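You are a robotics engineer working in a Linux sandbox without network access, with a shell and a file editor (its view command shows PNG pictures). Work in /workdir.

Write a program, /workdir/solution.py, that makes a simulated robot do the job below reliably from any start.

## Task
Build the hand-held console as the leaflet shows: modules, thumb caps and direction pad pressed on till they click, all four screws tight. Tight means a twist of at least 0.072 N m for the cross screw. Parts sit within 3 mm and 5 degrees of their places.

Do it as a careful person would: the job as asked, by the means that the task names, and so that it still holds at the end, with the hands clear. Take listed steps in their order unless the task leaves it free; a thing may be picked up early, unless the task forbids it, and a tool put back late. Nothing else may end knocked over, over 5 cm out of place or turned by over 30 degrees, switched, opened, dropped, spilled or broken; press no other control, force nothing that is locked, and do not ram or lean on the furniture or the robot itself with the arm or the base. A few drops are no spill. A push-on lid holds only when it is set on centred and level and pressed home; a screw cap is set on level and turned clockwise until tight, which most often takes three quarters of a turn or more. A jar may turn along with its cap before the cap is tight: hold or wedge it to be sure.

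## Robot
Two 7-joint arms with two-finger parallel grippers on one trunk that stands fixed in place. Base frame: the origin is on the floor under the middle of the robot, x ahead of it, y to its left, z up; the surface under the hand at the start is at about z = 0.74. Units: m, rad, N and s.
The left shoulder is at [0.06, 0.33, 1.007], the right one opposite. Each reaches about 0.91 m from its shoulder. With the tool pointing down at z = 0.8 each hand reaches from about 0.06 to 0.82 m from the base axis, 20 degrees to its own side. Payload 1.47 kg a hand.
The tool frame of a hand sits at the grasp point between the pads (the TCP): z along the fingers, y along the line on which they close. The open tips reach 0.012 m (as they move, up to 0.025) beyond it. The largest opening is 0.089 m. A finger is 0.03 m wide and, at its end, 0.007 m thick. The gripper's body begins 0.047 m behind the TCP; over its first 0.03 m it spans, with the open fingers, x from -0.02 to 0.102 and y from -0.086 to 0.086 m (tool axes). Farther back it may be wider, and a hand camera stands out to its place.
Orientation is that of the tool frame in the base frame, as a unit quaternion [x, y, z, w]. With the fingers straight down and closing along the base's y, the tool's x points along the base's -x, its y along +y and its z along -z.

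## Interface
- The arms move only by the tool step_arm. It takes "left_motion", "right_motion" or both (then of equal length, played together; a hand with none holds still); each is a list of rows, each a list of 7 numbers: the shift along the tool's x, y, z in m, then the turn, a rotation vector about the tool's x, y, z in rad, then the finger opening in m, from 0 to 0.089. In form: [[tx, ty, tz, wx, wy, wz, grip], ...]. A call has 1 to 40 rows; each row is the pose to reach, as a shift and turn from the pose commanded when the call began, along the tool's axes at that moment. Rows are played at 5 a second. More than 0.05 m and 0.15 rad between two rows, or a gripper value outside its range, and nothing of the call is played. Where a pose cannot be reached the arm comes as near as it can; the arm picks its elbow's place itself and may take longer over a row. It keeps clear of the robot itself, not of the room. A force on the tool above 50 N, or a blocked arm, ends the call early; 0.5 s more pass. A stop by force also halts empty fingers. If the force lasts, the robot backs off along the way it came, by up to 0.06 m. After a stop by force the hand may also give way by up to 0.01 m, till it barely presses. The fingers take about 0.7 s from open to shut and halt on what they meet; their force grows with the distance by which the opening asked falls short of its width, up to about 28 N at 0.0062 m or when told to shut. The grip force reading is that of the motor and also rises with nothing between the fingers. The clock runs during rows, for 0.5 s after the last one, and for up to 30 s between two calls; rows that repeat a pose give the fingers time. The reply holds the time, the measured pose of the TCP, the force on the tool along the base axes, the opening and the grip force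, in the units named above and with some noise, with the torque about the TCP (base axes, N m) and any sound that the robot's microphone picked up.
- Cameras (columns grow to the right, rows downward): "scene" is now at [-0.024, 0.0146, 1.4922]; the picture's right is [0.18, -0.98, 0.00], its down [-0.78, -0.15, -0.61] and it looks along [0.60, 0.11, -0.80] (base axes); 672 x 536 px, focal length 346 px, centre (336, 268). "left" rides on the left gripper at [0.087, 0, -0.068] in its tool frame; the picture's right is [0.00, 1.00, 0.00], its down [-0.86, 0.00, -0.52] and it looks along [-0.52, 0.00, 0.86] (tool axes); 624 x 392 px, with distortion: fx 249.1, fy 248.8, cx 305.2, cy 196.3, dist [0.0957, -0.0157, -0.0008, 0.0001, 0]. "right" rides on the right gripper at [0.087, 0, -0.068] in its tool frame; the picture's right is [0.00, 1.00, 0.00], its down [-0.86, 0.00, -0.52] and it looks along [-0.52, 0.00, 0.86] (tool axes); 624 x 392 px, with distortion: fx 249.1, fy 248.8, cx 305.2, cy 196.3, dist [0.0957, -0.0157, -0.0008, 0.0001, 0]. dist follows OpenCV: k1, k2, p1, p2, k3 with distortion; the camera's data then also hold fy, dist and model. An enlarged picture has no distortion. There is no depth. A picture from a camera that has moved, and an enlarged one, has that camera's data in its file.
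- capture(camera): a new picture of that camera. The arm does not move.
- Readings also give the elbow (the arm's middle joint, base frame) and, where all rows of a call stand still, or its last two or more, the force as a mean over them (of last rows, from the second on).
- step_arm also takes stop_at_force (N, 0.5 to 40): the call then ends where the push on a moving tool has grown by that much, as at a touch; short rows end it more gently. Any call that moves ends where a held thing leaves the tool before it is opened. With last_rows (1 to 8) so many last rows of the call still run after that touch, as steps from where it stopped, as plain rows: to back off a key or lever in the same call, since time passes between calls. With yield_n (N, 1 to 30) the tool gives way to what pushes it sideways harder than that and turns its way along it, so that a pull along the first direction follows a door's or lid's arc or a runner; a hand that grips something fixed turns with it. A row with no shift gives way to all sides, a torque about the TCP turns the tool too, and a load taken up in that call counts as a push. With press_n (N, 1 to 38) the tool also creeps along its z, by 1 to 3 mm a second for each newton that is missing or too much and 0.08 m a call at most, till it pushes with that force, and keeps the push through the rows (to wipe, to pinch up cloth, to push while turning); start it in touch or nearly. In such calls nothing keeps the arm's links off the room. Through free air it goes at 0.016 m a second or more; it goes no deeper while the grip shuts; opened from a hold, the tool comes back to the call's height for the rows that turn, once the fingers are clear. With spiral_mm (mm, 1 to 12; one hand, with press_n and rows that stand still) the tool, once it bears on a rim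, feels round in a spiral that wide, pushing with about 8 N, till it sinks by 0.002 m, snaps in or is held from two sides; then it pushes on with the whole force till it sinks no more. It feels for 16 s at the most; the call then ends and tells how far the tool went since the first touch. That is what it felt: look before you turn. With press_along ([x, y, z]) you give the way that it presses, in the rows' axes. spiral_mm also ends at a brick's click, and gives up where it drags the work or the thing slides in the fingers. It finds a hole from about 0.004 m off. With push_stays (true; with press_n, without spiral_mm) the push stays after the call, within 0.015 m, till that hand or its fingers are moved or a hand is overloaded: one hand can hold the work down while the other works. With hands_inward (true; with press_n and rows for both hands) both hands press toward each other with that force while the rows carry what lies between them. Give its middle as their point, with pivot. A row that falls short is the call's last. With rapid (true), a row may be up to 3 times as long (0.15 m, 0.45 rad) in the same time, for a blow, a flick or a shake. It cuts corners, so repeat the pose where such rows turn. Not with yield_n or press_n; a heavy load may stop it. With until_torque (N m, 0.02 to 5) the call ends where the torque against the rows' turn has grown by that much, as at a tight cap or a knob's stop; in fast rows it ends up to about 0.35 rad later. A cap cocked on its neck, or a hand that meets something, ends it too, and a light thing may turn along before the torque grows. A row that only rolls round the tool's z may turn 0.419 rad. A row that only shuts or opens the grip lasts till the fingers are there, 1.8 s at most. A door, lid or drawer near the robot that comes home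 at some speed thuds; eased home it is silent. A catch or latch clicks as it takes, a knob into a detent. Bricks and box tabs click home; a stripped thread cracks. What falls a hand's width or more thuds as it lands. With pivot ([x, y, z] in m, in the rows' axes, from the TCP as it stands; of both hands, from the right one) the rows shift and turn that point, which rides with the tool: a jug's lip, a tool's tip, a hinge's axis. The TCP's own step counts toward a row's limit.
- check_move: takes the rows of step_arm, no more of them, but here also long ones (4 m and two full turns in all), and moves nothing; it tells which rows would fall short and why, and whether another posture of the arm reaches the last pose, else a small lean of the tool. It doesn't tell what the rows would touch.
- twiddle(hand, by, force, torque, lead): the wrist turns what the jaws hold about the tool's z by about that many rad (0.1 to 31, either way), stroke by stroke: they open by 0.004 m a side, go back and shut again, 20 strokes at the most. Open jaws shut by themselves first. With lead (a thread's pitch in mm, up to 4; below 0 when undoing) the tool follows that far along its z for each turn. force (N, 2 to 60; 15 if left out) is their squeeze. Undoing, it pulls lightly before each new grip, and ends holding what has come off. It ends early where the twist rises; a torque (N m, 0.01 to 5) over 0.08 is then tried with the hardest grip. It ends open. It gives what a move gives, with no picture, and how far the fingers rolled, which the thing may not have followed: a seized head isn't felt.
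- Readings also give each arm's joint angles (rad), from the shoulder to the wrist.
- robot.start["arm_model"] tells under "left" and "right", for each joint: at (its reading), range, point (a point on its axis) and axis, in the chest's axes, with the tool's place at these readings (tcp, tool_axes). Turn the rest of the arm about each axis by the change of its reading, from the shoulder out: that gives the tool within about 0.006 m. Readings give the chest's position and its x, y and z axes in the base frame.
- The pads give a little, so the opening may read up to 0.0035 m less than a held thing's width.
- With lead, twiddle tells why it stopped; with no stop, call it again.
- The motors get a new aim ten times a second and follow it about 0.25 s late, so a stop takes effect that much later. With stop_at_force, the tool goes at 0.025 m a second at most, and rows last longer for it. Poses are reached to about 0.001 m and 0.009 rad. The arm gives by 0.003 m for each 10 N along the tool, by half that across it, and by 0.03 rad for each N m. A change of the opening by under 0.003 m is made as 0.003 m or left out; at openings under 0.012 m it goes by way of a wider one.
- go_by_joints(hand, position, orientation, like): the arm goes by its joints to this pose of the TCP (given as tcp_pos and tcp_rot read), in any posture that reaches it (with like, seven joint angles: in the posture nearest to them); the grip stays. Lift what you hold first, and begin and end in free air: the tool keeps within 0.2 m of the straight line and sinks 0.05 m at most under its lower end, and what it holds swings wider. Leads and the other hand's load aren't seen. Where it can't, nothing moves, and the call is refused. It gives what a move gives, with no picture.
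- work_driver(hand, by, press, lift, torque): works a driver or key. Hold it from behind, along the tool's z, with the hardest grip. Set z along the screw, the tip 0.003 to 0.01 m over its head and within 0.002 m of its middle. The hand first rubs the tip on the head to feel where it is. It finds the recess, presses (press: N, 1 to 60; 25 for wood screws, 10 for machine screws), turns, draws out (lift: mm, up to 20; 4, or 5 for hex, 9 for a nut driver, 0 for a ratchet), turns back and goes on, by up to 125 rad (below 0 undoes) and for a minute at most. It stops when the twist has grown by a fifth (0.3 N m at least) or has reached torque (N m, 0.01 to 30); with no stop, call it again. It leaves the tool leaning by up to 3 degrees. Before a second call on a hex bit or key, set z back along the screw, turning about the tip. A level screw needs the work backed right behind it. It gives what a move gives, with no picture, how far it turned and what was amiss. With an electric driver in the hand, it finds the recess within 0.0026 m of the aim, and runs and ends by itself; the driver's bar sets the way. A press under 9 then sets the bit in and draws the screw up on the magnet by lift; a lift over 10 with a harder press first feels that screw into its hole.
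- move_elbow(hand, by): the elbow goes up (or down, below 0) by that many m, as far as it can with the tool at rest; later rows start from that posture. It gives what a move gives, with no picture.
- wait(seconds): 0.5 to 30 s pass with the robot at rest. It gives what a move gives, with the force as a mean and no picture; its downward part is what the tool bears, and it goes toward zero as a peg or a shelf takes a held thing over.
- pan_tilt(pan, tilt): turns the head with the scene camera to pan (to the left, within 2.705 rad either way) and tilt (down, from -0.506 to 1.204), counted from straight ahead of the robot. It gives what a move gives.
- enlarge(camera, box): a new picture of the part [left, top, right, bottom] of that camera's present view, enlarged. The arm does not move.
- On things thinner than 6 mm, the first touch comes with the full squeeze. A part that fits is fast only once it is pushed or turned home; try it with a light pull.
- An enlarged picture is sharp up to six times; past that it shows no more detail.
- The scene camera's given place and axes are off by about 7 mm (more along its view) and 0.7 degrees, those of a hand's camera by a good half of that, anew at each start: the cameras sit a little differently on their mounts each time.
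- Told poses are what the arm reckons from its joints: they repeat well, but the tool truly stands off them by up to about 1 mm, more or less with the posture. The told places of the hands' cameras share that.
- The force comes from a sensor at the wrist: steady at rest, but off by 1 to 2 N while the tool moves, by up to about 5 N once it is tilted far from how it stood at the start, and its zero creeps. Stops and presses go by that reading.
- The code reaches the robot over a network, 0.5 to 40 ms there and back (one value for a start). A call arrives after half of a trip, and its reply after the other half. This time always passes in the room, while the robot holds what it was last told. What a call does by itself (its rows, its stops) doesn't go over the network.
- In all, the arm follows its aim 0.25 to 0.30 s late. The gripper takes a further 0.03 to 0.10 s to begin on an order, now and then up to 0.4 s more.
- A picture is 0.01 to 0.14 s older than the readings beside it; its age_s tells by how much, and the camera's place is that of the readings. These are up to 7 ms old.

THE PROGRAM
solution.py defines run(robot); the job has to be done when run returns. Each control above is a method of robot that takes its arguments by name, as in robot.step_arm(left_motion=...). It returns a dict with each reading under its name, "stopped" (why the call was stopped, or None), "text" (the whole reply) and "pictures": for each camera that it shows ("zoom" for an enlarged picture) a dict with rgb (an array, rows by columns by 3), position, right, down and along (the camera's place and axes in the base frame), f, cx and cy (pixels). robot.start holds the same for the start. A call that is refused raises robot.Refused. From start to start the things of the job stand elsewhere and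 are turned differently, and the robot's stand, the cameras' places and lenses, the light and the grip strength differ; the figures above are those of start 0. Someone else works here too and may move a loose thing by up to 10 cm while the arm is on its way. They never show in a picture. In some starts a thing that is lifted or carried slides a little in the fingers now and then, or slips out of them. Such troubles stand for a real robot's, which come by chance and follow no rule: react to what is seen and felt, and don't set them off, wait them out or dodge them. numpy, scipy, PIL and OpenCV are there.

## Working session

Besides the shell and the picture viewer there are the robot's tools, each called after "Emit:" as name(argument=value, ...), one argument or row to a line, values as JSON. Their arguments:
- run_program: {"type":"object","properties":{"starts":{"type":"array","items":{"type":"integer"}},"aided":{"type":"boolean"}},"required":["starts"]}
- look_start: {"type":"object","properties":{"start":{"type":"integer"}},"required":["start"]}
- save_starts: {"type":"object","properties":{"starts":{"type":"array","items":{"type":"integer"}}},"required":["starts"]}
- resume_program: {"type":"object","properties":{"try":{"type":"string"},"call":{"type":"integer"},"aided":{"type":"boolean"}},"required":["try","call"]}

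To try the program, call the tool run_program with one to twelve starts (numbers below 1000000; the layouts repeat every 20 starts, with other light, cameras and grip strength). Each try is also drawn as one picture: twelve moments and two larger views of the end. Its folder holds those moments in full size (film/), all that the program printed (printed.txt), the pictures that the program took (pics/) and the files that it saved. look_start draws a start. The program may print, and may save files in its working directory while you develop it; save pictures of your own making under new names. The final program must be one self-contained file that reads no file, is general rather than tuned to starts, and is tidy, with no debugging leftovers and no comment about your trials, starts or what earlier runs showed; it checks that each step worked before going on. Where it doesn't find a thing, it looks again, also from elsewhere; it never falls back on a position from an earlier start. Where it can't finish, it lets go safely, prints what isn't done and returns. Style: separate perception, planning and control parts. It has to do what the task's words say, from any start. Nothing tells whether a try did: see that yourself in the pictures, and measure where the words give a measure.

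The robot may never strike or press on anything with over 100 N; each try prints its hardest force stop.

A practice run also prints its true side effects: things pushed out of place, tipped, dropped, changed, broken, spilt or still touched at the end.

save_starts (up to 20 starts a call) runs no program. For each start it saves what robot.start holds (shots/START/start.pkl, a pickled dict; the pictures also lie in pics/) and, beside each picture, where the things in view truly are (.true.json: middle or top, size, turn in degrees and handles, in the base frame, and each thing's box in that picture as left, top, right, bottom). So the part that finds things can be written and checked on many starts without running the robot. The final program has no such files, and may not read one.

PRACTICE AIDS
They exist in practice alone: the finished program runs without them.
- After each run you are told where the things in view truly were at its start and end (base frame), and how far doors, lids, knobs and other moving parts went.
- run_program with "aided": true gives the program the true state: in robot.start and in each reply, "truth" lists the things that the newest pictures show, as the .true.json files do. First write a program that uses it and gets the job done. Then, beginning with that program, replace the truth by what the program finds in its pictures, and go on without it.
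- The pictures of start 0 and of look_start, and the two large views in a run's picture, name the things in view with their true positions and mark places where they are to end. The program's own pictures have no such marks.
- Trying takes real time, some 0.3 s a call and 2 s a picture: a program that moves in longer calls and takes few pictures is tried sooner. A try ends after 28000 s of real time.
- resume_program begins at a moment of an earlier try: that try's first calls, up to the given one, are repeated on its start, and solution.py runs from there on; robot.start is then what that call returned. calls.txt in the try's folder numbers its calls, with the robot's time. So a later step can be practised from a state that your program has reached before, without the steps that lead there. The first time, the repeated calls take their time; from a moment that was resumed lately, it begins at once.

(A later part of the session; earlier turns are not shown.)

```bash
cd /workdir; cat src/g_job.py
```

```text
# ======================================================================== the job: looking

class Lookout:
    """Moves the cameras to where they are needed, and keeps what they have shown."""

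    def __init__(self, robot, hands, room, console, planner):
        self.robot, self.hands, self.room, self.console, self.planner = robot, hands, room, console, planner
        self.head = Camera(robot, "scene", robot.start["pictures"]["scene"])
        self.survey = None
        self.taken, self.refuted, self.landmarks, self.last_seen = [], [], [], {}

    def use(self, hand):
        for other in self.hands:
            if other is not hand:
                other.park()
        return hand

    def look_over_bench(self, pan=0.1):
        for hand in self.hands:
            hand.park()
        self.robot.pan_tilt(pan=pan, tilt=0.88)
        mount = head_mount(self.landmarks)
        camera = View(self.robot.capture(camera="scene")["pictures"]["scene"], mount).camera
        area = np.array([(x, y, BENCH) for x in (0.2, 0.94) for y in (-0.5, 0.7)])
        pictures = self.head.pictures(camera, area, 0.7 * MM, 8)
        self.survey = Survey([View(picture, mount) for picture in pictures], BENCH)
        self.taken = []
        foot = self.survey.leaflet()
        if foot is not None:
            self.room.foot, self.room.half_width = shift(-0.004 if len(self.landmarks) > 3 else -0.009) @ foot, 0.225

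    def candidates(self, shape):
        survey = self.survey
        points = survey.plan.points
        allowed = (points[..., 0] < 0.9) & (points[..., 1] < 0.6) & (points[..., 1] > -0.47)
        allowed &= ~survey.covered_by(LEAFLET, shift(0.02) @ self.room.foot, 0.012)
        for hand in self.hands:
            sight = np.cross(hand.arm.shoulder - survey.plan.eye, unit(points - survey.plan.eye))
            allowed &= np.linalg.norm(sight, axis=2) > SHOULDER_RADIUS
        if self.console.pose is not None and shape is not BACK:
            allowed &= ~survey.covered_by(BACK, self.console.pose, 0)
        for place in [place for kind, place in self.taken if kind is shape]:
            allowed &= ~survey.covered_by(shape, place, 8 * MM)
        rated = [(rating * 0.4 ** sum(kind is shape and apart(pose, place) < 0.015 for kind, place in self.refuted), pose)
                 for rating, pose in survey.candidates(shape, allowed)]
        return [pose for _, pose in sorted(rated, key=lambda entry: -entry[0])]

    def as_surveyed(self, shape, pose):
        """Where the head camera shows a part that a hand's camera has found at this pose."""
        return track(shape, flat(*pose[:2, 3], BENCH, yaw_of(pose)), self.survey.views, 0.03).pose

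    def hover_over(self, point, distance):
        """Brings a hand's camera over the point. Returns the hand, or None where none gets there."""
        way = self.planner.viewpoint(point, distance, self.hands)
        if np.isinf(way.cost):
            return None
        hand = self.use(way.hand)
        hand.rise()
        if hand.load is None:
            hand.opening = WIDE_OPEN
        hand.travel(way.goal)
        if hand.load is None and hand.width < WIDE_OPEN - 0.005:
            hand.set_fingers(WIDE_OPEN)
        return hand

    def inspect(self, shape, guess, doubt):
        """Looks closely for the part near a guessed pose. Returns None where it is not there."""
        hand = self.hover_over(guess[:3, 3], max(0.19, 1.9 * (shape.radius + doubt)))
        if hand is None:
            return None
        step = float(np.clip(shape.radius / 60, 0.35 * MM, 1.5 * MM))
        wide = hand.photograph(square_round(guess, shape.radius + doubt), step / 2, 2)
        blockers = self.console.blockers(but=shape)
        bases = hand.bench + (shape.rests if hand.calibrated else np.linspace(-0.008, 0.008, 4))
        rated = recognise(shape, wide, guess[:2, 3] - doubt, guess[:2, 3] + doubt, bases, step, blockers)
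        if not rated or rated[0][0] < 0.3:
            return None
        pose = rated[0][1].pose
        views = hand.photograph(bounds(shape, pose, 0.004), 0.15 * MM, 3)
        rating, result = best_turn(shape, pose, views, step, 0.25 if shape is BOARD else 0.01, blockers)
        return Found(shape, result.pose, Clutter(wide, shape, result.pose, hand.bench)) if rating > 0.55 else None

    def find_console(self):
        """Looks for the console round its last place, first from afar and then closely."""
        shell = self.console.top_shell()
        before = self.console.pose_of(shell)
        guesses = search(shell, self.survey.views, before[:2, 3] - 0.13, before[:2, 3] + 0.13, before[2, 3], 2.5 * MM,
                         yaw_of(before) + np.arange(-1.5, 1.5, 0.02), 2)
        for _, guess in guesses[:1] + [(0, levelled(before))] + guesses[1:]:
            hand = self.hover_over(guess[:3, 3], 0.26)
            if hand is not None:
                views = hand.photograph(bounds(shell, guess, 0.025), 0.3 * MM, 3)
                result = track(shell, guess, views, 0.025, self.console.blockers(but=shell))
                if result.quality > 0.55:
                    return self.console.correct(shell, result.pose)
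        raise Setback("the console is not to be seen")

    def find(self, shape):
        """Looks for a loose part until a close look confirms it."""
        if shape in self.last_seen:
            found = self.inspect(shape, self.last_seen.pop(shape), 0.03)
            if found is not None:
                return found
            self.look_over_bench()
        if shape is LYING_SCREW and any(kind is not shape for kind, _ in self.taken):
            self.look_over_bench()
        for pan in (-0.15, 0.35, 0.1):
            for guess in self.candidates(shape)[:3]:
                found = self.inspect(shape, guess, 0.045 if shape is BACK else 0.028)
                if found is not None:
                    view = self.survey.views[0]
                    if shape.radius > 0.012:
                        self.landmarks.append((view.told, apply(inverse(view.camera), guess[:3, 3]), found.pose[:3, 3]))
                    return found
                self.refuted.append((shape, guess))
            self.look_over_bench(pan)
        raise Setback(f"no {shape.name} is to be seen")

    def calibrate(self, hand, pose):
        """Finds how the hand's camera sits, by looking at the back shell from many sides. Returns the shell's pose."""
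        self.use(hand).set_fingers(WIDE_OPEN)
        poses = self.planner.calibration_poses(hand, pose)
        if len(poses) < 3:
            raise Setback("the back shell cannot be seen from enough sides")
        sightings = []
        for tool in poses:
            try:
                hand.travel(tool)
            except Setback:
                continue
            views = hand.photograph(bounds(BACK, pose, 0.008), 0.2 * MM, 3)
            doubt = 0.014 if len(sightings) < 3 else 0.005
            result = track(BACK, pose, views, doubt, rises=np.arange(0.001 - doubt, doubt, 0.004))
            result = fit(BACK, result.pose, views, [0.005] * 3 + [0.02] * 3, np.array([1.5, 1, 0.6, 0.4]) * MM)
            if result.quality > 0.7:
                sightings.append((views[0].told, hand.mount, result))
                hand.mount, pose, misses = camera_mount(sightings)
        if len(sightings) < min(5, len(poses)) or np.median(misses) > 1.2 * MM:
            hand.mount = np.eye(4)
            raise Setback("the looks at the back shell do not agree")
        hand.bench, hand.calibrated = pose[2, 3], True
        return pose

    def sight_loose(self, hand, shape, pose):
        """Measures a part that lies within a few millimetres of the pose. Returns its pose and the pictures."""
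        views = hand.photograph(bounds(shape, pose, 0.008), most=2)
        blockers = self.console.blockers(but=shape)
        if tilt_of(pose) > 0.06:
            result = settle_fit(shape, pose, views, 0.003, 0.06, blockers)
        else:
            result = track(shape, levelled(pose), views, 0.006, blockers)
        if result.quality < 0.5:
            raise Setback(f"the {shape.name} is no longer where it was")
        return result.pose, views

    def sight_again(self, hand, shape, pose, earlier):
        """Sharpens a part's pose by a second look from another place."""
        views = hand.photograph(bounds(shape, pose, 0.003), most=2)
        blockers = self.console.blockers(but=shape)
        pose = settle_fit(shape, pose, earlier + views, 1 * MM, 0.02, blockers).pose
        if settle_fit(shape, pose, views, 0.6 * MM, blockers=blockers).quality < 0.4:
            raise Setback(f"the {shape.name} is no longer where it was")
        return pose

    def sight_load(self, hand, sure=True):
        """Measures how the part sits between the fingers. Unless it has to be `sure`, a poor look is let pass."""
        load = hand.load
        views = hand.photograph(bounds(load.shape, hand.pose @ load.hold, 0.005), most=3)
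        result = held_fit(load.shape, load.hold, hand.pose, views)
        if result.quality >= 0.45:
            load.hold = inverse(hand.pose) @ result.pose
        elif sure:
            raise Setback(f"the {load.shape.name} does not sit in the fingers as it should")

    def sight_offered(self, hand, giver, driver, from_behind):
        """Measures where the screwdriver is that the other hand holds out at about this pose."""
        views = hand.photograph(bounds(LYING_DRIVER, driver @ inverse(LYING_DRIVER.own), 0.005), most=3)
        for view in views:
            view.covers.append((gripper_solids(giver.width), giver.pose))
        if from_behind:
            result = blade_fit(driver, views, 6 * MM, swinging=False)
        else:
            result = fit(DRIVER, driver, views, [0.003] * 3 + [0.005, 0.005, 1e-4], np.geomspace(5 * MM, 0.6 * MM, 6))
        if result.quality < 0.45:
            raise Setback("the screwdriver is not where the other hand holds it out")
        return result.pose

    def photograph_seat(self, hand, step):
        seat = self.console.pose @ step.seat
        reach = max(0.05, step.shape.radius + 0.015)
        points = bounds(step.guide, self.console.pose_of(step.guide), 0.003)
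        views = hand.photograph(seat[:3, 3] + np.clip(points - seat[:3, 3], -reach, reach), most=3)
        if hand.load is not None:
            for view in views:
                view.covers.append((hand.load.shape.solids, hand.pose @ hand.load.hold))
        return views

    def sight_console(self, guide, views, doubt):
        """Corrects the console's pose by one of its parts."""
        before, blockers = self.console.pose_of(guide), self.console.blockers(but=guide)
        if doubt > 1.5 * MM:
            result = track(guide, levelled(before), views, doubt, blockers)
        else:
            result = settle_fit(guide, before, views, doubt, 0.004, blockers)
        if result.quality < 0.45:
            raise Setback("the console is no longer where it was")
        self.console.correct(guide, result.pose)

    def sight_seated(self, hand, step, seat):
        """Checks, from two places, that the part has stayed in its seat."""
        console, body, seat = self.console, step.shape.body, seat @ step.shape.own
        tool, views = hand.pose, []
        hand.opening = WIDE_OPEN
        for backs in ((0,), (0.07, 0.04, 0.02, -0.03)):
            hand.travel(self.planner.first_within_reach(hand, [shift(z=0.015) @ tool @ shift(-back) for back in backs]))
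            views += hand.photograph(bounds(body, console.pose @ seat, 0.03), most=2)
        if body is not FRONT:
            blockers = console.blockers(but=step.guide) + [(body.solids, console.pose @ seat)]
            guide = track(step.guide, levelled(console.pose_of(step.guide)), views, 0.008, blockers)
            if guide.quality < 0.45:
                raise Setback("the console is no longer where it was")
            console.correct(step.guide, guide.pose)
        result = seated_fit(body, console.pose @ seat, views, console.blockers())
        miss = untwist(inverse(console.pose @ seat) @ result.pose)
        print("seated", body.name, miss * 1e3, round(result.quality, 2))
        if result.quality < 0.45 or np.linalg.norm(miss[:2]) > 2.8 * MM:
            self.last_seen[step.shape] = console.pose @ seat
            raise Setback(f"the {body.name} does not sit in its place")

    def sight_blade(self, hand):
        """Measures how the screwdriver that is held from behind sits in the hand. Returns its tip in the tool frame."""
        own = hand.load.hold @ LYING_DRIVER.own
        views = hand.photograph(square_round(hand.pose @ own @ shift(z=DRIVER_TIP), 0.025), 0.1 * MM)
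        result = blade_fit(hand.pose @ own, views, 6 * MM, swinging=True)
        if result.quality < 0.6:
            raise Setback("the screwdriver does not sit in the fingers as it should")
        hand.load.hold = inverse(hand.pose) @ result.pose @ inverse(LYING_DRIVER.own)
        return tip_of(hand.load)


# ======================================================================== the job: handling

class Handler:
    """Takes things up, lays them down and passes the screwdriver from hand to hand."""

    def __init__(self, planner, lookout):
        self.planner, self.lookout = planner, lookout

    def pick(self, shape, way):
        """Takes the part, after a last look from the side of the fingers and from just above it."""
        hand, grip, lookout = way.hand, way.grip, self.lookout
        lookout.last_seen[shape] = way.start
        lookout.use(hand).rise()
        hand.opening = grip.opening
        lift = shift(z=max(0.0, shape.size[2] - grip.tips) + 0.012)
        hand.travel(self.planner.first_within_reach(
            hand, [lift @ way.start @ grip.tool @ shift(-back, 0, -0.02) for back in (0.05, 0.025, 0)]))
        if abs(hand.width - grip.opening) > 3 * MM:
            hand.set_fingers(grip.opening)
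        pose, views = lookout.sight_loose(hand, shape, way.start)
        hand.travel(lift @ pose @ grip.tool)
        pose = lookout.sight_again(hand, shape, pose, views)
        grasp = pose @ grip.tool
        self.planner.failed_grasps.append(grasp)
        if grip.slant:
            lift = shift(*-lift[2, 3] / abs(grasp[2, 2]) * grasp[:3, 2])
        hand.settle(lift @ grasp, tolerance=0.5 * MM)
        if hand.glide(grasp, 1.5 * MM, stop_at_force=3.5):
            hand.settle(grasp, tolerance=0.7 * MM)
        elif hand.pose[2, 3] - grasp[2, 3] < max(1.2 * MM, 2.2 * MM - grip.tips):
            hand.glide(shift(z=1 * MM) @ hand.pose)
        else:
            raise Setback(f"the fingers met something beside the {shape.name}")
        hand.close_on(grip.width)
        least = SHANK_WIDTH if shape is LYING_SCREW and grip.slant > 0.2 else grip.width
        if not least - 3.6 * MM < hand.width < grip.width + 2.5 * MM:
            raise Setback(f"the fingers did not close on the {shape.name}")
        hold, width = inverse(hand.pose) @ pose, hand.width
        hold[1, 3] = inverse(grip.tool)[1, 3]
< truncated lines 281-322 >
...), 0.01)
        taker.load = load
        giver.park()


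class Fitter:
    """Brings parts to their seats in the console."""

    NUDGES = [(0, 0), (0, 0), (0.9, 0), (-0.9, 0), (0, 0.7), (0, -0.7)]

    def __init__(self, console, planner, lookout, handler):
        self.console, self.planner, self.lookout, self.handler = console, planner, lookout, handler

    def fetch(self, step):
        """Takes up the step's part so that it can be fitted, by way of a place on the bench if need be."""
        for last in (False, False, True):
            found = self.lookout.find(step.shape)
            way = self.planner.to_seat(step, found)
            if way.cost > 4 and not last:
                self.lookout.look_over_bench()
                relay = self.planner.to_relay(step, found, self.lookout.survey)
                if relay.cost + 1 < way.cost:
                    self.handler.pick(step.shape, relay)
                    self.handler.put_down(relay.hand, relay.goal)
                    continue
            if np.isinf(way.cost):
                self.lookout.refuted.append((step.shape, found.pose))
                raise Setback(f"no hand can bring the {step.shape.name} to its place")
            self.handler.pick(step.shape, way)
            return way

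    def offer(self, hand, step, seat):
        """Brings the held part just over its seat, measuring both on the way. Returns the tool's pose at the seat."""
        def target():
            return self.console.pose @ seat @ inverse(hand.load.hold)
        lookout = self.lookout
        asides = {FRONT: [(0, 0.1), (0, -0.1), (0, 0.06), (0, -0.06)], LYING_SCREW: [(0, 0, -0.03)]}.get(
            step.shape, [(-0.06, 0), (-0.04, 0), (-0.02, 0)])
        hand.travel(self.planner.first_within_reach(
            hand, [shift(z=step.entry + 0.03) @ target() @ shift(*aside) for aside in asides + [(0, 0)]]))
        lookout.sight_load(hand)
        views = lookout.photograph_seat(hand, step)
        lookout.sight_console(step.guide, views, 0.006)
        hand.travel(shift(z=step.entry + 0.005) @ target())
        lookout.sight_load(hand)
        lookout.sight_console(step.guide, views + lookout.photograph_seat(hand, step), 0.8 * MM)
        leading = corners_of(step.shape)[::2] * 0.7
        if step.shape is LYING_SCREW:
            leading = apply(LYING_SCREW.own, [(0, 0, SCREW_TIP)])
        hand.settle(shift(z=step.entry + 0.002) @ target(), apply(hand.load.hold, leading))
        return target()

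    def lower(self, hand, step, target):
        """Lowers the held part until it rests. Tells whether it went in.

        Where a screw lands beside its hole, the height of the touch tells how far it is from the camera.
        """
        def short():
            return hand.pose[2, 3] - target[2, 3]
        free, is_screw = hand.rest(), step.shape is LYING_SCREW
        for _ in range(3):
            before = short()
            hand.feel_down(before + (-0.003 if step.shape is FRONT else 0.0015), *((1.5, 0.4 * MM) if is_screw else ()))
            hand.rest()
            print("short by", round(1e3 * short(), 2))
            if short() < step.slack or before - short() < 0.4 * MM:
                break
        early = short() - step.entry
        if short() < step.slack or hand.tug(free):
            return True
        if is_screw:
            sight = unit(hand.load.hold[:3, 3] - CAMERA[:3, 3])
            hand.load.hold = shift(*sight * early / -(hand.pose[2, :3] @ sight)) @ hand.load.hold
        return False

    def press_home(self, hand, step, pose):
        """Presses on the part's top with the shut fingers."""
        crown = apply(pose, step.crown)
        tool = flat(*crown, yaw_of(hand.pose)) @ DOWN @ shift(z=-finger_reach(0))
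        hand.set_fingers(0)
        hand.travel(shift(z=0.006) @ tool)
        hand.feel_down(0.014)
        hand.press((10, 18, 26, 34))
        hand.withdraw()

    def install(self, step):
        way = self.fetch(step)
        hand, seat = way.hand, inverse(self.console.pose) @ way.goal
        snaps = hand.snaps
        across = (seat @ way.grip.tool)[:3, 1]
        nudges = [shift(*(x * np.cross(UP, across) + y * across) * MM) for x, y in self.NUDGES]
        if not any(self.lower(hand, step, self.offer(hand, step, nudge @ seat)) for nudge in nudges):
            hand.arm.barred.append(hand.pose)
            raise Setback(f"the {step.shape.name} does not go into its place")
        if step.forces and hand.snaps == snaps:
            hand.press(step.forces)
        pose = self.lookout.last_seen[step.shape] = hand.pose @ hand.load.hold
        hand.let_go(way.grip.width + 7 * MM)
        hand.withdraw()
        if step.forces and hand.snaps == snaps:
            self.press_home(hand, step, pose)
            if hand.snaps == snaps:
                raise Setback(f"the {step.shape.name} does not click home")
        self.lookout.sight_seated(hand, step, seat)
        self.console.fitted.append((step.shape.body, step.seat))
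        self.lookout.last_seen.pop(step.shape)


class Fastener:
    """Works with the screwdriver. One hand takes it by the neck, the other takes it over from behind and drives."""

    def __init__(self, hands, console, planner, lookout, handler):
        self.hands, self.console, self.planner, self.lookout, self.handler = hands, console, planner, lookout, handler
        self.home = self.beside = self.driving = None

    def holder(self):
        return next((hand for hand in self.hands if hand.load is not None and hand.load.shape is LYING_DRIVER), None)

    def pick_up(self, hands, home):
        """Takes the screwdriver from the bench with one of the hands, so that it can be laid at its `home`."""
        found = self.lookout.find(LYING_DRIVER)
        self.home = found.pose if self.home is None else self.home
        way = self.planner.choose(found, [(0, self.home if home else found.pose)], LOOSE_GRIPS[LYING_DRIVER],
                                  self.planner.bench_cost, hands)
        if np.isinf(way.cost):
            raise Setback("no hand reaches the screwdriver")
        self.handler.pick(LYING_DRIVER, way)
        way.hand.set_fingers(0)

    def take_from_behind(self):
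        """Returns the hand that drives, with the screwdriver in it."""
        if self.holder() is None:
            self.driving = self.planner.driving_hand()
            self.pick_up([hand for hand in self.hands if hand is not self.driving], home=False)
        giver = self.holder()
        if giver is not self.driving:
            self.lookout.use(giver)
            self.lookout.sight_load(giver)
            self.beside = inverse(spun(giver.load.hold @ LYING_DRIVER.own, UP))
            giver.travel(self.planner.meeting(giver, self.driving, self.beside) @ self.beside)
            self.lookout.sight_load(giver)
            driver = spun(giver.pose @ giver.load.hold @ LYING_DRIVER.own, giver.pose[:3, 2])
            self.handler.pass_over(giver, self.driving, driver, FROM_BEHIND, HANDLE_WIDTH)
        return self.lookout.use(self.driving)

    def hover(self, hand, step, x, y, height):
        """Brings the tip over a point of the console, measuring both on the way."""
        def target(rise):
            point = apply(self.console.pose, (x, y, height + rise))
            way = self.planner.upright(hand, point, tip_of(hand.load))
            if np.isinf(way.cost):
                raise Setback("the screwdriver does not reach the screw")
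            return way.goal
        for rise, doubt in ((0.014, 0.008), (0.002, 0.003)):
            hand.travel(target(rise))
            self.lookout.sight_console(FRONT, self.lookout.photograph_seat(hand, step), doubt)
            self.lookout.sight_blade(hand)
        hand.settle(target(0), [tip_of(hand.load)], 0.6 * MM)

    def feel_plate(self, hand, step):
        """Touches the front shell beside the screw, which tells how far the blade stands out of the hand."""
        self.hover(hand, step, step.seat[0, 3] * 0.87, step.seat[1, 3], PLATE + 0.009)
        hand.rest()
        if not hand.feel_down(0.02, 2):
            raise Setback("the screwdriver's tip does not meet the front shell")
        hand.load.hold = shift(z=self.tip_height(hand) - PLATE) @ hand.load.hold
        hand.glide(shift(z=0.017) @ hand.pose, 3 * MM)

    def tip_height(self, hand):
        return apply(inverse(self.console.pose) @ hand.pose, tip_of(hand.load))[2]

    def tighten(self, step):
        hand = self.take_from_behind()
        self.feel_plate(hand, step)
        self.hover(hand, step, *step.seat[:2, 3], PLATE + 0.014)
        hand.rest()
        on_head = hand.feel_down(0.0145, 2)
        print("head at", self.tip_height(hand) * 1e3)
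        hand.glide(shift(z=0.006) @ hand.pose, 3 * MM)
        if not on_head:
            raise Undone(step)
        tight = hand.work_driver() and hand.bears_twist(tip_of(hand.load))
        height = self.tip_height(hand) - PLATE
        print("driven", tight, height * 1e3)
        hand.glide(shift(z=0.015) @ hand.pose, 3 * MM)
        if not (tight and 0.5 * MM < height < 3.8 * MM):
            raise Setback("the screw is not driven home")

    def put_back(self):
        if self.holder() is None:
            self.pick_up(self.hands, home=True)
        elif self.holder() is self.driving and self.beside is not None:
            giver, taker = self.driving, next(hand for hand in self.hands if hand is not self.driving)
            self.lookout.use(giver).travel(self.planner.meeting(taker, giver, self.beside) @ FROM_BEHIND)
            self.lookout.sight_blade(giver)
            driver = spun(giver.pose @ giver.load.hold @ LYING_DRIVER.own, giver.pose[:3, 0])
            self.handler.pass_over(giver, taker, driver, self.beside, giver.load.grip.width + 1 * MM)
            own = taker.load.hold @ LYING_DRIVER.own
            wanted = inverse(taker.load.grip.tool) @ LYING_DRIVER.own
            taker.load.hold = spun(own, wanted[:3, 0]) @ inverse(LYING_DRIVER.own)
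        self.beside = None
        self.handler.put_down(self.holder(), self.home)
        found = self.lookout.find(LYING_DRIVER)
        if apart(found.pose, self.home) > 0.025 or abs(wrap(yaw_of(found.pose) - yaw_of(self.home))) > 0.3:
            raise Setback("the screwdriver does not lie in its place")


# ======================================================================== the job: the order of work

class Workshop:
    """Builds the console step by step, and takes stock and tries again after a setback."""

    TRIES = 5

    def __init__(self, robot):
        self.robot = robot
        room = Room()
        self.hands = [Hand(robot, side, room) for side in ("left", "right")]
        self.console = Console()
        self.planner = Planner(self.hands, room, self.console)
        self.lookout = Lookout(robot, self.hands, room, self.console, self.planner)
        self.handler = Handler(self.planner, self.lookout)
        self.fitter = Fitter(self.console, self.planner, self.lookout, self.handler)
        self.fastener = Fastener(self.hands, self.console, self.planner, self.lookout, self.handler)

    def set_up(self):
        """Learns how the cameras sit, and lays the back shell where both hands can work on it."""
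        lookout, (left, right) = self.lookout, self.hands
        if lookout.survey is None:
            lookout.look_over_bench()
        found = lookout.find(BACK)
        if not left.calibrated:
            found.pose = lookout.calibrate(left, found.pose)
        seen_at = lookout.as_surveyed(BACK, found.pose)
        spot = work_spot(lookout.survey, seen_at, [hand.arm.shoulder for hand in self.hands])
        if not np.allclose(spot, levelled(seen_at)):
            spot = flat(*(spot[:3, 3] + found.pose[:3, 3] - seen_at[:3, 3]),
                        yaw_of(found.pose) + wrap(yaw_of(spot) - yaw_of(seen_at)))
            way = self.planner.choose(found, [(0, spot)], LOOSE_GRIPS[BACK], self.planner.bench_cost, [left])
            if np.isfinite(way.cost):
                self.handler.pick(BACK, way)
                self.handler.put_down(left, spot)
                found = lookout.find(BACK)
        self.console.pose = lookout.calibrate(right, found.pose)
        self.console.fitted = [(BACK, np.eye(4))]
        lookout.look_over_bench()

    def tasks(self):
        """What is to be done, in the leaflet's order: each a name, an action and its arguments."""
        def fitting(steps):
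            return [(f"fit the {step.shape.name}", self.fitter.install, [step]) for step in steps]
        return ([("lay out the back shell", self.set_up, [])] + fitting(INNER_STEPS + SCREW_STEPS)
                + [("tighten a screw", self.fastener.tighten, [step]) for step in SCREW_STEPS]
                + [("put the screwdriver back", self.fastener.put_back, [])] + fitting(OUTER_STEPS))

    def clear_hands(self):
        """Opens fingers that hold nothing to be kept, and lifts both hands."""
        for hand in self.hands:
            if not hand.parked:
                if hand.load is None:
                    hand.set_fingers(max(hand.opening, hand.width + 8 * MM))
                    hand.withdraw()
                hand.rise()

    def take_stock(self):
        """Looks at the bench and the console afresh, and lays a held part aside."""
        self.clear_hands()
        self.lookout.look_over_bench()
        if self.console.pose is not None:
            self.lookout.find_console()
        for hand in self.hands:
            if hand.load is not None and hand.load.shape is not LYING_DRIVER:
                self.handler.put_down(hand, self.planner.aside(hand, self.lookout.survey))

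    def persist(self, action, arguments):
        """Tells whether the action succeeded within a few tries."""
        for hand in self.hands:
            hand.arm.barred.clear()
        for attempt in range(self.TRIES):
            try:
                if attempt:
                    self.take_stock()
                action(*arguments)
                return True
            except (Setback, self.robot.Refused) as trouble:
                print(f"setback: {trouble}")
                if isinstance(trouble, Slip):
                    self.lookout.last_seen[trouble.shape] = flat(*trouble.pose[:2, 3], BENCH, yaw_of(trouble.pose))
        return False

    def stand_down(self):
        """Lays down whatever is still held and takes the hands clear."""
        if self.fastener.holder() is not None:
            self.persist(self.fastener.put_back, [])
        if any(hand.load is not None for hand in self.hands):
            self.persist(self.take_stock, [])
        self.persist(self.clear_hands, [])
        for hand in self.hands:
            self.persist(hand.park, [])


def run(robot):
    shop = Workshop(robot)
    tasks = shop.tasks()
    while tasks and shop.persist(*tasks[0][1:]):
        tasks.pop(0)
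    shop.stand_down()
    print("Not done: " + "; ".join(name for name, _, _ in tasks) if tasks else "The console is built.")
```

```bash
cd /workdir; sed -n 275,330p src/g_job.py; cat src/d_survey.py
```

```text
        hand.close_on(grip.width)
        least = SHANK_WIDTH if shape is LYING_SCREW and grip.slant > 0.2 else grip.width
        if not least - 3.6 * MM < hand.width < grip.width + 2.5 * MM:
            raise Setback(f"the fingers did not close on the {shape.name}")
        hold, width = inverse(hand.pose) @ pose, hand.width
        hold[1, 3] = inverse(grip.tool)[1, 3]
        if not hand.glide(shift(z=0.006) @ hand.pose, 2 * MM, stop_at_force=8):
            raise Setback(f"the {shape.name} does not come away")
        self.planner.failed_grasps.pop()
        hand.load = Load(shape, hold, width, grip, pose)
        lookout.taken.append((shape, pose))
        hand.check_load()
        hand.rise()

    def put_down(self, hand, pose):
        """Sets the held part on the bench."""
        load = hand.load
        pose = flat(*pose[:2, 3], hand.bench, yaw_of(pose))
        self.lookout.use(hand).travel(hand.raised(pose @ inverse(load.hold)))
        self.lookout.sight_load(hand, sure=False)
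        hand.travel(shift(z=0.02) @ pose @ inverse(load.hold))
        hand.feel_down(0.024, pace=1 * MM)
        self.lookout.last_seen[load.shape] = hand.pose @ load.hold
        hand.let_go(load.grip.opening)
        hand.withdraw()

    def pass_over(self, giver, taker, driver, tool, width):
        """Passes the screwdriver, which the giver holds at the pose `driver`, to a hand that takes it at `tool`."""
        taker.opening = width + 0.028
        taker.travel(driver @ tool @ shift(z=-0.1))
        taker.set_fingers(taker.opening)
        try:
            for back in (0.1, 0.06):
                taker.glide(driver @ tool @ shift(z=-back), 0.01)
                driver = self.lookout.sight_offered(taker, giver, driver, from_behind=tool is FROM_BEHIND)
            if not taker.glide(driver @ tool, 0.005, stop_at_force=4):
                raise Setback("the hand met something as it reached for the screwdriver")
            taker.set_fingers(0)
            if abs(taker.width - width) > 4 * MM:
                raise Setback("the fingers did not close on the screwdriver")
        except Setback:
            taker.let_go(width + 0.028)
            taker.glide(taker.pose @ shift(z=-0.09), 0.01)
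            raise
        hold = inverse(taker.pose) @ driver @ inverse(LYING_DRIVER.own)
        load = Load(LYING_DRIVER, hold, taker.width, giver.load.grip, giver.load.source)
        giver.let_go(giver.width + 0.025)
        giver.glide(giver.pose @ shift(z=-0.08), 0.01)
        taker.load = load
        giver.park()


class Fitter:
    """Brings parts to their seats in the console."""

    NUDGES = [(0, 0), (0, 0), (0.9, 0), (-0.9, 0), (0, 0.7), (0, -0.7)]

# ======================================================================== perception: finding things

BENCH_LOW, BENCH_HIGH = (0.18, -0.56), (0.98, 0.74)
STEEL_CLARITY = 0.7
BANDS = {BATTERY: -26 * MM, LYING_DRIVER: 12 * MM}


def tinted(colours, tint):
    """Which colours, given as shares of the bench's colour, go with a part's tint."""
    red, green, blue = np.moveaxis(colours, -1, 0)
    brightest, dimmest = colours.max(axis=-1), colours.min(axis=-1)
    grey = brightest < 1.22 * dimmest
    return {
        "pale": grey & (blue < 0.985 * green) & (green > 0.8),
        "green": (green > 1.18 * red) & (green > 1.08 * blue),
        "teal": (green > 1.18 * red) & (blue > 1.18 * red) & (green > 0.9 * blue),
        "blue": (blue > 1.2 * red) & (blue > 1.12 * green),
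        "red": (red > 1.3 * green) & (green < 1.16 * blue),
        "orange": (red > 1.2 * green) & (green > 1.08 * blue),
        "yellow": (red > 1.25 * blue) & (green > 1.2 * blue) & (red < 1.25 * green),
        "dark": (brightest < 1.3 * dimmest) & (green < 0.86),
        "metal": grey,
    }[tint]


def tint_share(shape, pose, views, bench_colours):
    """The share of the part's top, or of its coloured band, that shows the colour expected of it."""
    steps = np.linspace(-0.42, 0.42, 9)
    spots = np.array([(x, y, 0) for x in steps for y in steps]) * shape.size
    if shape in BANDS:
        spots[:, 0] = BANDS[shape] + 0.005 * spots[:, 0] / shape.size[0]
    x, y, hx, hy, _, top, is_round = shape.solids.T
    away = np.abs(spots[:, None, :2] - np.c_[x, y])
    over = np.where(is_round > 0, np.linalg.norm(away, axis=2) < 0.9 * hx, (away < np.c_[hx, hy]).all(axis=2))
    spots[:, 2] = (over * top).max(axis=1)
    shares = []
    for view, bench in zip(views, bench_colours):
        pixels = view.project(apply(pose, spots[over.any(axis=1)]))[0]
        pixels = pixels[view.inside(pixels) & ~view.masked(pixels)]
        if len(pixels):
            shares.append(tinted(view.sample(pixels[:, None])[:, 0] / bench, shape.tint))
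    return float(np.concatenate(shares).mean()) if shares else 0.0


def bench_colour(view):
    """The commonest colour among the plain, nearly grey parts of a picture."""
    pixels = view.image[::6, ::6].reshape(-1, 3)
    grey = pixels[(pixels.max(axis=1) < 1.25 * pixels.min(axis=1)) & (pixels[:, 1] > 0.75 * np.median(pixels[:, 1]))]
    return np.median(grey if len(grey) else pixels, axis=0)


def rate(shape, result, views):
    """How much a fit looks like the part, from 0 to 1."""
    colour = tint_share(shape, result.pose, views, [bench_colour(view) for view in views])
    return result.quality * float(np.clip(0.3 + colour / 0.5, 0, 1))


def yaws_for(shape, step):
    if shape.period == 0:
        return np.zeros(1)
    return np.linspace(0, shape.period, int(np.ceil(shape.period * shape.radius / (1.5 * step))), endpoint=False)


def recognise(shape, views, low, high, bases, step, blockers=(), count=3):
    """Fits of the part with its middle between two corners, each with its rating, the best first."""
    if shape is LYING_SCREW:
        return recognise_screw(views, low, high, bases, blockers)
    rated = []
    leaning = 0.25 if shape is BOARD else 0.01
    for base in bases:
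        for _, pose in search(shape, views, low, high, base, step, yaws_for(shape, step), count):
            starts = [pose]
            if shape is BOARD:
                starts += [pose @ shift(z=-0.004) @ turn_x(side * 0.28) for side in (-1, 1)]
            for start in starts:
                result = settle_fit(shape, start, views, 2 * step, leaning, blockers)
                rated.append((rate(shape, result, views), result))
    return sorted(rated, key=lambda entry: -entry[0])


def spots(plan, allowed, count):
    """Places of a screw's size that are full of detail and plain all round, each with a mark, the best first."""
    detail = np.linalg.norm(plan.image - cv2.GaussianBlur(plan.image, (0, 0), 0.5 * MM / plan.step + 1.1), axis=2)
    busy = np.clip((detail - 3 * np.median(detail[plan.valid])) / 6, 0, 1)
    inner, smooth = (cv2.GaussianBlur(busy, (0, 0), spread * MM / plan.step) for spread in (2.5, 1.5))
    radius = 10 * MM / plan.step + 1.7
    ring = [np.roll(smooth, np.round(radius * np.array([np.sin(a), np.cos(a)])).astype(int), (0, 1))
            for a in np.arange(20) * np.pi / 10]
    in_sight = cv2.distanceTransform(np.pad(plan.valid, 1).astype(np.uint8), cv2.DIST_L2, 3)[1:-1, 1:-1] > radius + 1
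    mark = (inner - 0.6 * np.sort(ring, axis=0)[-2] - np.mean(ring, axis=0)) * allowed * in_sight
    peaks = (mark == cv2.dilate(mark, np.ones((int(0.012 / plan.step),) * 2, np.uint8))) & (mark > 0.1)
    return [(float(mark[peaks][k]), plan.points[peaks][k]) for k in np.argsort(-mark[peaks])[:count]]


def recognise_screw(views, low, high, bases, blockers):
    """As `recognise`. Steel has the bench's colour, so a screw is first picked out as a small busy spot."""
    plan = Plan(views, low - 0.014, high + 0.014, np.mean(bases) + 4 * MM, 0.3 * MM)
    rated = []
    for mark, point in spots(plan, True, 2) if plan.valid.any() else []:
        starts = [pose for base in bases for _, pose in search(
            LYING_SCREW, views, point[:2] - 4.5 * MM, point[:2] + 4.5 * MM, base, 0.2 * MM, np.arange(48) * np.pi / 24, 4)]
        fits = [settle_fit(LYING_SCREW, start, views, 0.5 * MM, blockers=blockers) for start in starts]
        rated += [(rate(LYING_SCREW, result, views) * min(1.0, mark / 0.35) ** 2, result) for result in fits]
    return sorted(rated, key=lambda entry: -entry[0])


def settle_fit(shape, pose, views, doubt, leaning=0.01, blockers=(), rise=None):
    """Fits a part that lies about `doubt` from the given pose."""
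    rise = rise or (0.006 if leaning > 0.05 else 0.0012)
    swing = 1e-4 if shape.period == 0 else 2 * doubt / shape.radius
    spread = [2 * doubt, 2 * doubt, rise, leaning, leaning, swing]
    pixel = min(np.linalg.norm(view.eye - pose[:3, 3]) / view.focal for view in views)
    last = max(0.4 * MM, 1.5 * pixel)
    reaches = np.geomspace(max(doubt, last) * (2 if leaning > 0.05 else 1), last, 6 if leaning > 0.05 else 4)
    if not isinstance(shape, Lying):
        return fit(shape, pose, views, spread, reaches, blockers)
    spread = [rise, 2 * doubt, 2 * doubt, min(swing, 0.2), 0.01, 1e-4]
    result = max((fit(shape.body, pose @ shift(x * MM, y * MM) @ shape.own, views, spread, reaches, blockers)
                  for x, y in ((0, 0), (0.5, 0), (-0.5, 0), (0, 0.5), (0, -0.5))), key=lambda r: r.quality)
    middle, axis = result.pose[:3, 3], result.pose[:3, 2]
    result.pose = flat(middle[0], middle[1], middle[2] - shape.own[2, 3], np.arctan2(axis[1], axis[0]))
    result.quality /= STEEL_CLARITY if shape is LYING_SCREW else 1
    return result


def track(shape, pose, views, doubt, blockers=(), rises=(0.0,)):
    """Fits a level part whose place is known to within `doubt` and whose turn is about known."""
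    step = max(0.4 * MM, doubt / 12)
    swing = 0 if shape.period == 0 else min(0.3, doubt / shape.radius)
    yaws = yaw_of(pose) + np.linspace(-swing, swing, 2 * int(swing * shape.radius / (2 * step)) + 1)
    found = [entry for rise in rises
             for entry in search(shape, views, pose[:2, 3] - doubt, pose[:2, 3] + doubt, pose[2, 3] + rise, step, yaws, 2)]
    starts = [pose] + [start for _, start in sorted(found, key=lambda entry: -entry[0])[:3]]
    fits = [settle_fit(shape, start, views, 2 * step, blockers=blockers) for start in starts]
    return max(fits, key=lambda result: result.quality)


def best_turn(shape, pose, views, doubt, leaning, blockers=()):
    """The best fit among the turns at which the part looks nearly the same, with its rating."""
    count = 1 if shape.period < 6 else 4 if shape is PROCESSOR else 2
    fits = [settle_fit(shape, pose @ turn_z(2 * np.pi * k / count), views, doubt, leaning, blockers)
            for k in range(count)]
    return max(((rate(shape, result, views), result) for result in fits), key=lambda entry: entry[0])


def held_fit(shape, hold, tool, views):
    """Fits a part that is held about as `hold` says; it may have slid or swung between the pads.

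    A screw is too small to show how far off it is, so its distance from the camera is kept.
    """
    shape, own = shape.body, shape.own
    swing = 1e-4 if shape.period == 0 else 0.05
    pads = shift(z=0.02)
    nudges = [shift(x * MM, y * MM) for x, y in ((0, 0), (1.2, 0), (-1.2, 0), (0, 0.8), (0, -0.8))]
    slides = [shift(x * MM, 0, z * MM) @ pads @ turn_y(pitch) @ inverse(pads)
              for x in (0, 3, -3, 6, -6) for z in (0, 3) for pitch in (0, 0.1, -0.1)]
    best = None
    for moves, depth, lean in ((nudges, 0.4 * MM, 0.03), (slides, 1.5 * MM, 0.06)):
        result = max((fit(shape, tool @ move @ hold @ own, views, [0.002, 0.002, depth, lean, lean, swing],
                          np.array([2.5, 1.5, 0.8, 0.5, 0.3]) * MM) for move in moves), key=lambda r: r.quality)
        best = result if best is None or result.quality > best.quality + 0.08 else best
        if best.quality > 0.72:
            break
    if shape is SCREW:
        sight = unit(best.pose[:3, 3] - views[0].eye)
        best.pose[:3, 3] -= sight * (sight @ (best.pose - tool @ hold @ own)[:3, 3])
    best.pose = best.pose @ inverse(own)
    return best


def seated_fit(shape, seat, views, blockers):
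    """Fits a part that ought to be in its seat; a screw may stand a little askew there."""
    leaning, swing = 0.08 if shape is SCREW else 0.02, 1e-4 if shape.period == 0 else 0.05
    return max((fit(shape, seat @ shift(x * MM, y * MM, z * MM), views, [0.003, 0.003, 0.001, leaning, leaning, swing],
                    np.array([2, 1.2, 0.7, 0.4]) * MM, blockers)
                for x, y, z in ((0, 0, 0), (0, 0, 1.5), (1.5, 0, 0), (-1.5, 0, 0), (0, 1.5, 0), (0, -1.5, 0))),
               key=lambda result: result.quality)


def tip_contrast(pose, views):
    """How much darker the screwdriver's black tip looks than the steel behind it, from -1 to 1."""
    contrasts = []
    for view in views:
        facing = spun(pose, view.eye - pose[:3, 3])
        pixels = view.project(apply(facing, np.array([[(2.8 * np.cos(a), 2.8 * np.sin(a), z) for a in (-0.7, 0, 0.7)]
                                                      for z in (-93, -90.5, -85, -81)]) * MM))[0]
        if view.inside(pixels).all():
            black, steel = view.sample(pixels).max(axis=2).reshape(2, -1).mean(axis=1)
            contrasts.append((steel - black) / (steel + black))
    return float(np.mean(contrasts)) if contrasts else 0.0


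def blade_fit(pose, views, doubt, swinging):
    """Fits the screwdriver by its blade, seen from behind. It is either shifted, or swung about its handle."""
    pivot = shift(z=0.07)
    spread = [doubt, doubt, 0.3 * MM] + [doubt / 0.17 if swinging else 0.002] * 2 + [1e-4]
    starts = [pose @ (pivot @ turn_y(-x / 0.17) @ turn_x(y / 0.17) @ inverse(pivot) if swinging else shift(x, y))
              for x in np.arange(-doubt, doubt + 1e-6, 1.5 * MM) for y in (0, -2.5 * MM, 2.5 * MM)]
    fits = [fit(BLADE, start, views, spread, np.array([1.5, 1, 0.6, 0.4]) * MM) for start in starts]
    return max(fits, key=lambda result: result.quality + 2 * tip_contrast(result.pose, views))


def bounds(shape, pose, margin):
    """The corners of a box round the part."""
    signs = np.array(list(itertools.product((-0.5, 0.5), (-0.5, 0.5), (0, 1))))
    return apply(pose, signs * (shape.size + [2 * margin, 2 * margin, 0]))


def square_round(pose, reach):
    return pose[:3, 3] + reach * np.array([(1, 1, 0), (1, -1, 0), (-1, 1, 0), (-1, -1, 0)])


class Clutter:
    """What lies round a part, from close pictures: sharp edges and colours that are not its own."""

    def __init__(self, views, shape, pose, height):
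        reach = shape.radius + 0.03
        self.plan = plan = Plan(views, pose[:2, 3] - reach, pose[:2, 3] + reach, height + 0.004, 0.5 * MM)
        detail = np.linalg.norm(plan.image - cv2.GaussianBlur(plan.image, (0, 0), 1.5), axis=2)
        colours = plan.image / np.median([bench_colour(view) for view in views], axis=0)
        seen = cv2.erode(plan.valid.astype(np.uint8), disc(9)) > 0
        busy = (detail > max(5.0, 4.5 * np.median(detail[seen]))) | (colours.max(axis=2) > 1.3 * colours.min(axis=2))
        busy &= seen & ~plan.covered_by(shape, pose, 2.5 * MM)
        self.busy = cv2.morphologyEx(busy.astype(np.uint8), cv2.MORPH_CLOSE, disc(9))

    def share(self, points):
        return float(self.busy[self.plan.cells(points)].mean())


class Found:
    """A loose part where it was seen, with what lies round it."""

    def __init__(self, shape, pose, clutter=None):
        self.shape, self.pose, self.clutter = shape, pose, clutter


class Survey:
    """The bench from above: where it is bare, where the leaflet stands and where parts may lie."""

    def __init__(self, views, height, low=BENCH_LOW, high=BENCH_HIGH, step=1.2 * MM):
        self.views, self.height = views, height
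        self.plan = plan = Plan(views, low, high, height + 0.004, step)
        xx, yy, _ = plan.tensor()
        edge = np.sqrt(xx + yy)
        colours = plan.image / np.median([bench_colour(view) for view in views], axis=0)
        odd = (colours.max(axis=2) > 1.2 * colours.min(axis=2)) | (colours[..., 1] < 0.66)
        busy = (edge > max(3.2, 5 * np.median(edge[plan.valid]))) | odd | ~plan.valid
        busy = cv2.morphologyEx(busy.astype(np.uint8), cv2.MORPH_CLOSE, disc(0.009 / step))
        _, labels, stats, _ = cv2.connectedComponentsWithStats(1 - busy, connectivity=4)
        self.bare = labels == 1 + np.argmax(stats[1:, cv2.CC_STAT_AREA]) if len(stats) > 1 else labels < 0
        self.colours = colours

    def leaflet(self):
        found = search(LEAFLET, self.views, (0.68, -0.25), (0.96, 0.4), self.height, 2 * MM,
                       np.radians(np.arange(-4, 4.1, 0.5)), 1)
        return found[0][1] if found and found[0][0] > 0.25 else None

    def front_edge(self):
        middle = np.abs(self.plan.points[:, 0, 1]) < 0.2
        return float(self.plan.points[0, np.argmax(self.bare[middle].mean(axis=0) > 0.5), 0])

    def covered_by(self, shape, pose, margin):
        return self.plan.covered_by(shape, pose, margin)

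    def apartness(self, shape, pose):
        """The share of bare bench in a band round the part."""
        band = self.covered_by(shape, pose, 11 * MM) & ~self.covered_by(shape, pose, 6 * MM)
        return float(self.bare[band].mean()) if band.any() else 0.0

    def room(self, without=(), with_parts=(), margin=6 * MM):
        """For each cell the distance to the nearest thing, leaving some parts out and adding others."""
        bare = self.bare.copy()
        for shape, pose in without:
            bare |= self.covered_by(shape, pose, margin)
        for shape, pose in with_parts:
            bare &= ~self.covered_by(shape, pose, 0)
        return cv2.distanceTransform(bare.astype(np.uint8), cv2.DIST_L2, 5) * self.plan.step

    def windows(self, shape, allowed):
        """Boxes in which the part's middle may lie."""
        step = self.plan.step
        narrow = shape.size[:2].min()
        filled = cv2.erode((~self.bare & self.plan.valid).astype(np.uint8), disc(0.55 * narrow / step)) > 0
        tint = (tinted(self.colours, shape.tint) & ~self.bare).astype(np.float32)
        around = int(2 * shape.radius * (1 if shape in BANDS else 0.5) / step) | 1
        share = cv2.blur(tint, (around, around))
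        likely = filled & allowed & (share > (0.02 if shape in BANDS else 0.12))
        if shape is LYING_DRIVER:
            likely = allowed & (cv2.morphologyEx(tint, cv2.MORPH_OPEN, disc(0.013 / step)) > 0)
        _, _, stats, _ = cv2.connectedComponentsWithStats(likely.astype(np.uint8))
        boxes = [(self.plan.low + step * (s[:2] - 5), self.plan.low + step * (s[:2] + s[2:4] + 5)) for s in stats[1:]]
        return [b for b in boxes if np.prod(b[1] - b[0]) < max(0.012, 12 * shape.size[0] * shape.size[1])]

    def specks(self, allowed):
        """Small grey spots full of edges, as a screw is, the likeliest first."""
        step = self.plan.step
        coloured = (self.colours.max(axis=2) > 1.25 * self.colours.min(axis=2)) & self.plan.valid
        dark = cv2.blur(self.colours[..., 1], (7, 7)) < 0.74
        grey = cv2.dilate((coloured | dark).astype(np.uint8), disc(0.009 / step)) == 0
        return [(mark, flat(*point[:2], self.height, 0)) for mark, point in spots(self.plan, allowed & grey, 8)]

    def candidates(self, shape, allowed):
        """Poses at which the part seems to lie, each with its rating, the best first."""
        if shape is LYING_SCREW:
            return self.specks(allowed)
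        step = float(np.clip(shape.radius / 45, 0.8 * MM, 2.5 * MM))
        rated = []
        for low, high in self.windows(shape, allowed):
            views = [view for view in self.views if view.inside(view.project(
                np.array([(x, y, self.height) for x in np.linspace(low[0], high[0], 3) + [-shape.radius, 0, shape.radius]
                          for y in np.linspace(low[1], high[1], 3) + [-shape.radius, 0, shape.radius]]))[0]).any()]
            if views:
                rated += recognise(shape, views, low, high, self.height + shape.rests, step)
        kept = []
        for rating, result in sorted(rated, key=lambda entry: -entry[0]):
            if rating > 0.25 and all(apart(result.pose, pose) > 0.4 * shape.size[:2].min() for _, pose in kept):
                kept.append((rating * min(1.0, 0.55 + 0.6 * self.apartness(shape, result.pose)), result.pose))
        return sorted(kept, key=lambda entry: -entry[0])
```

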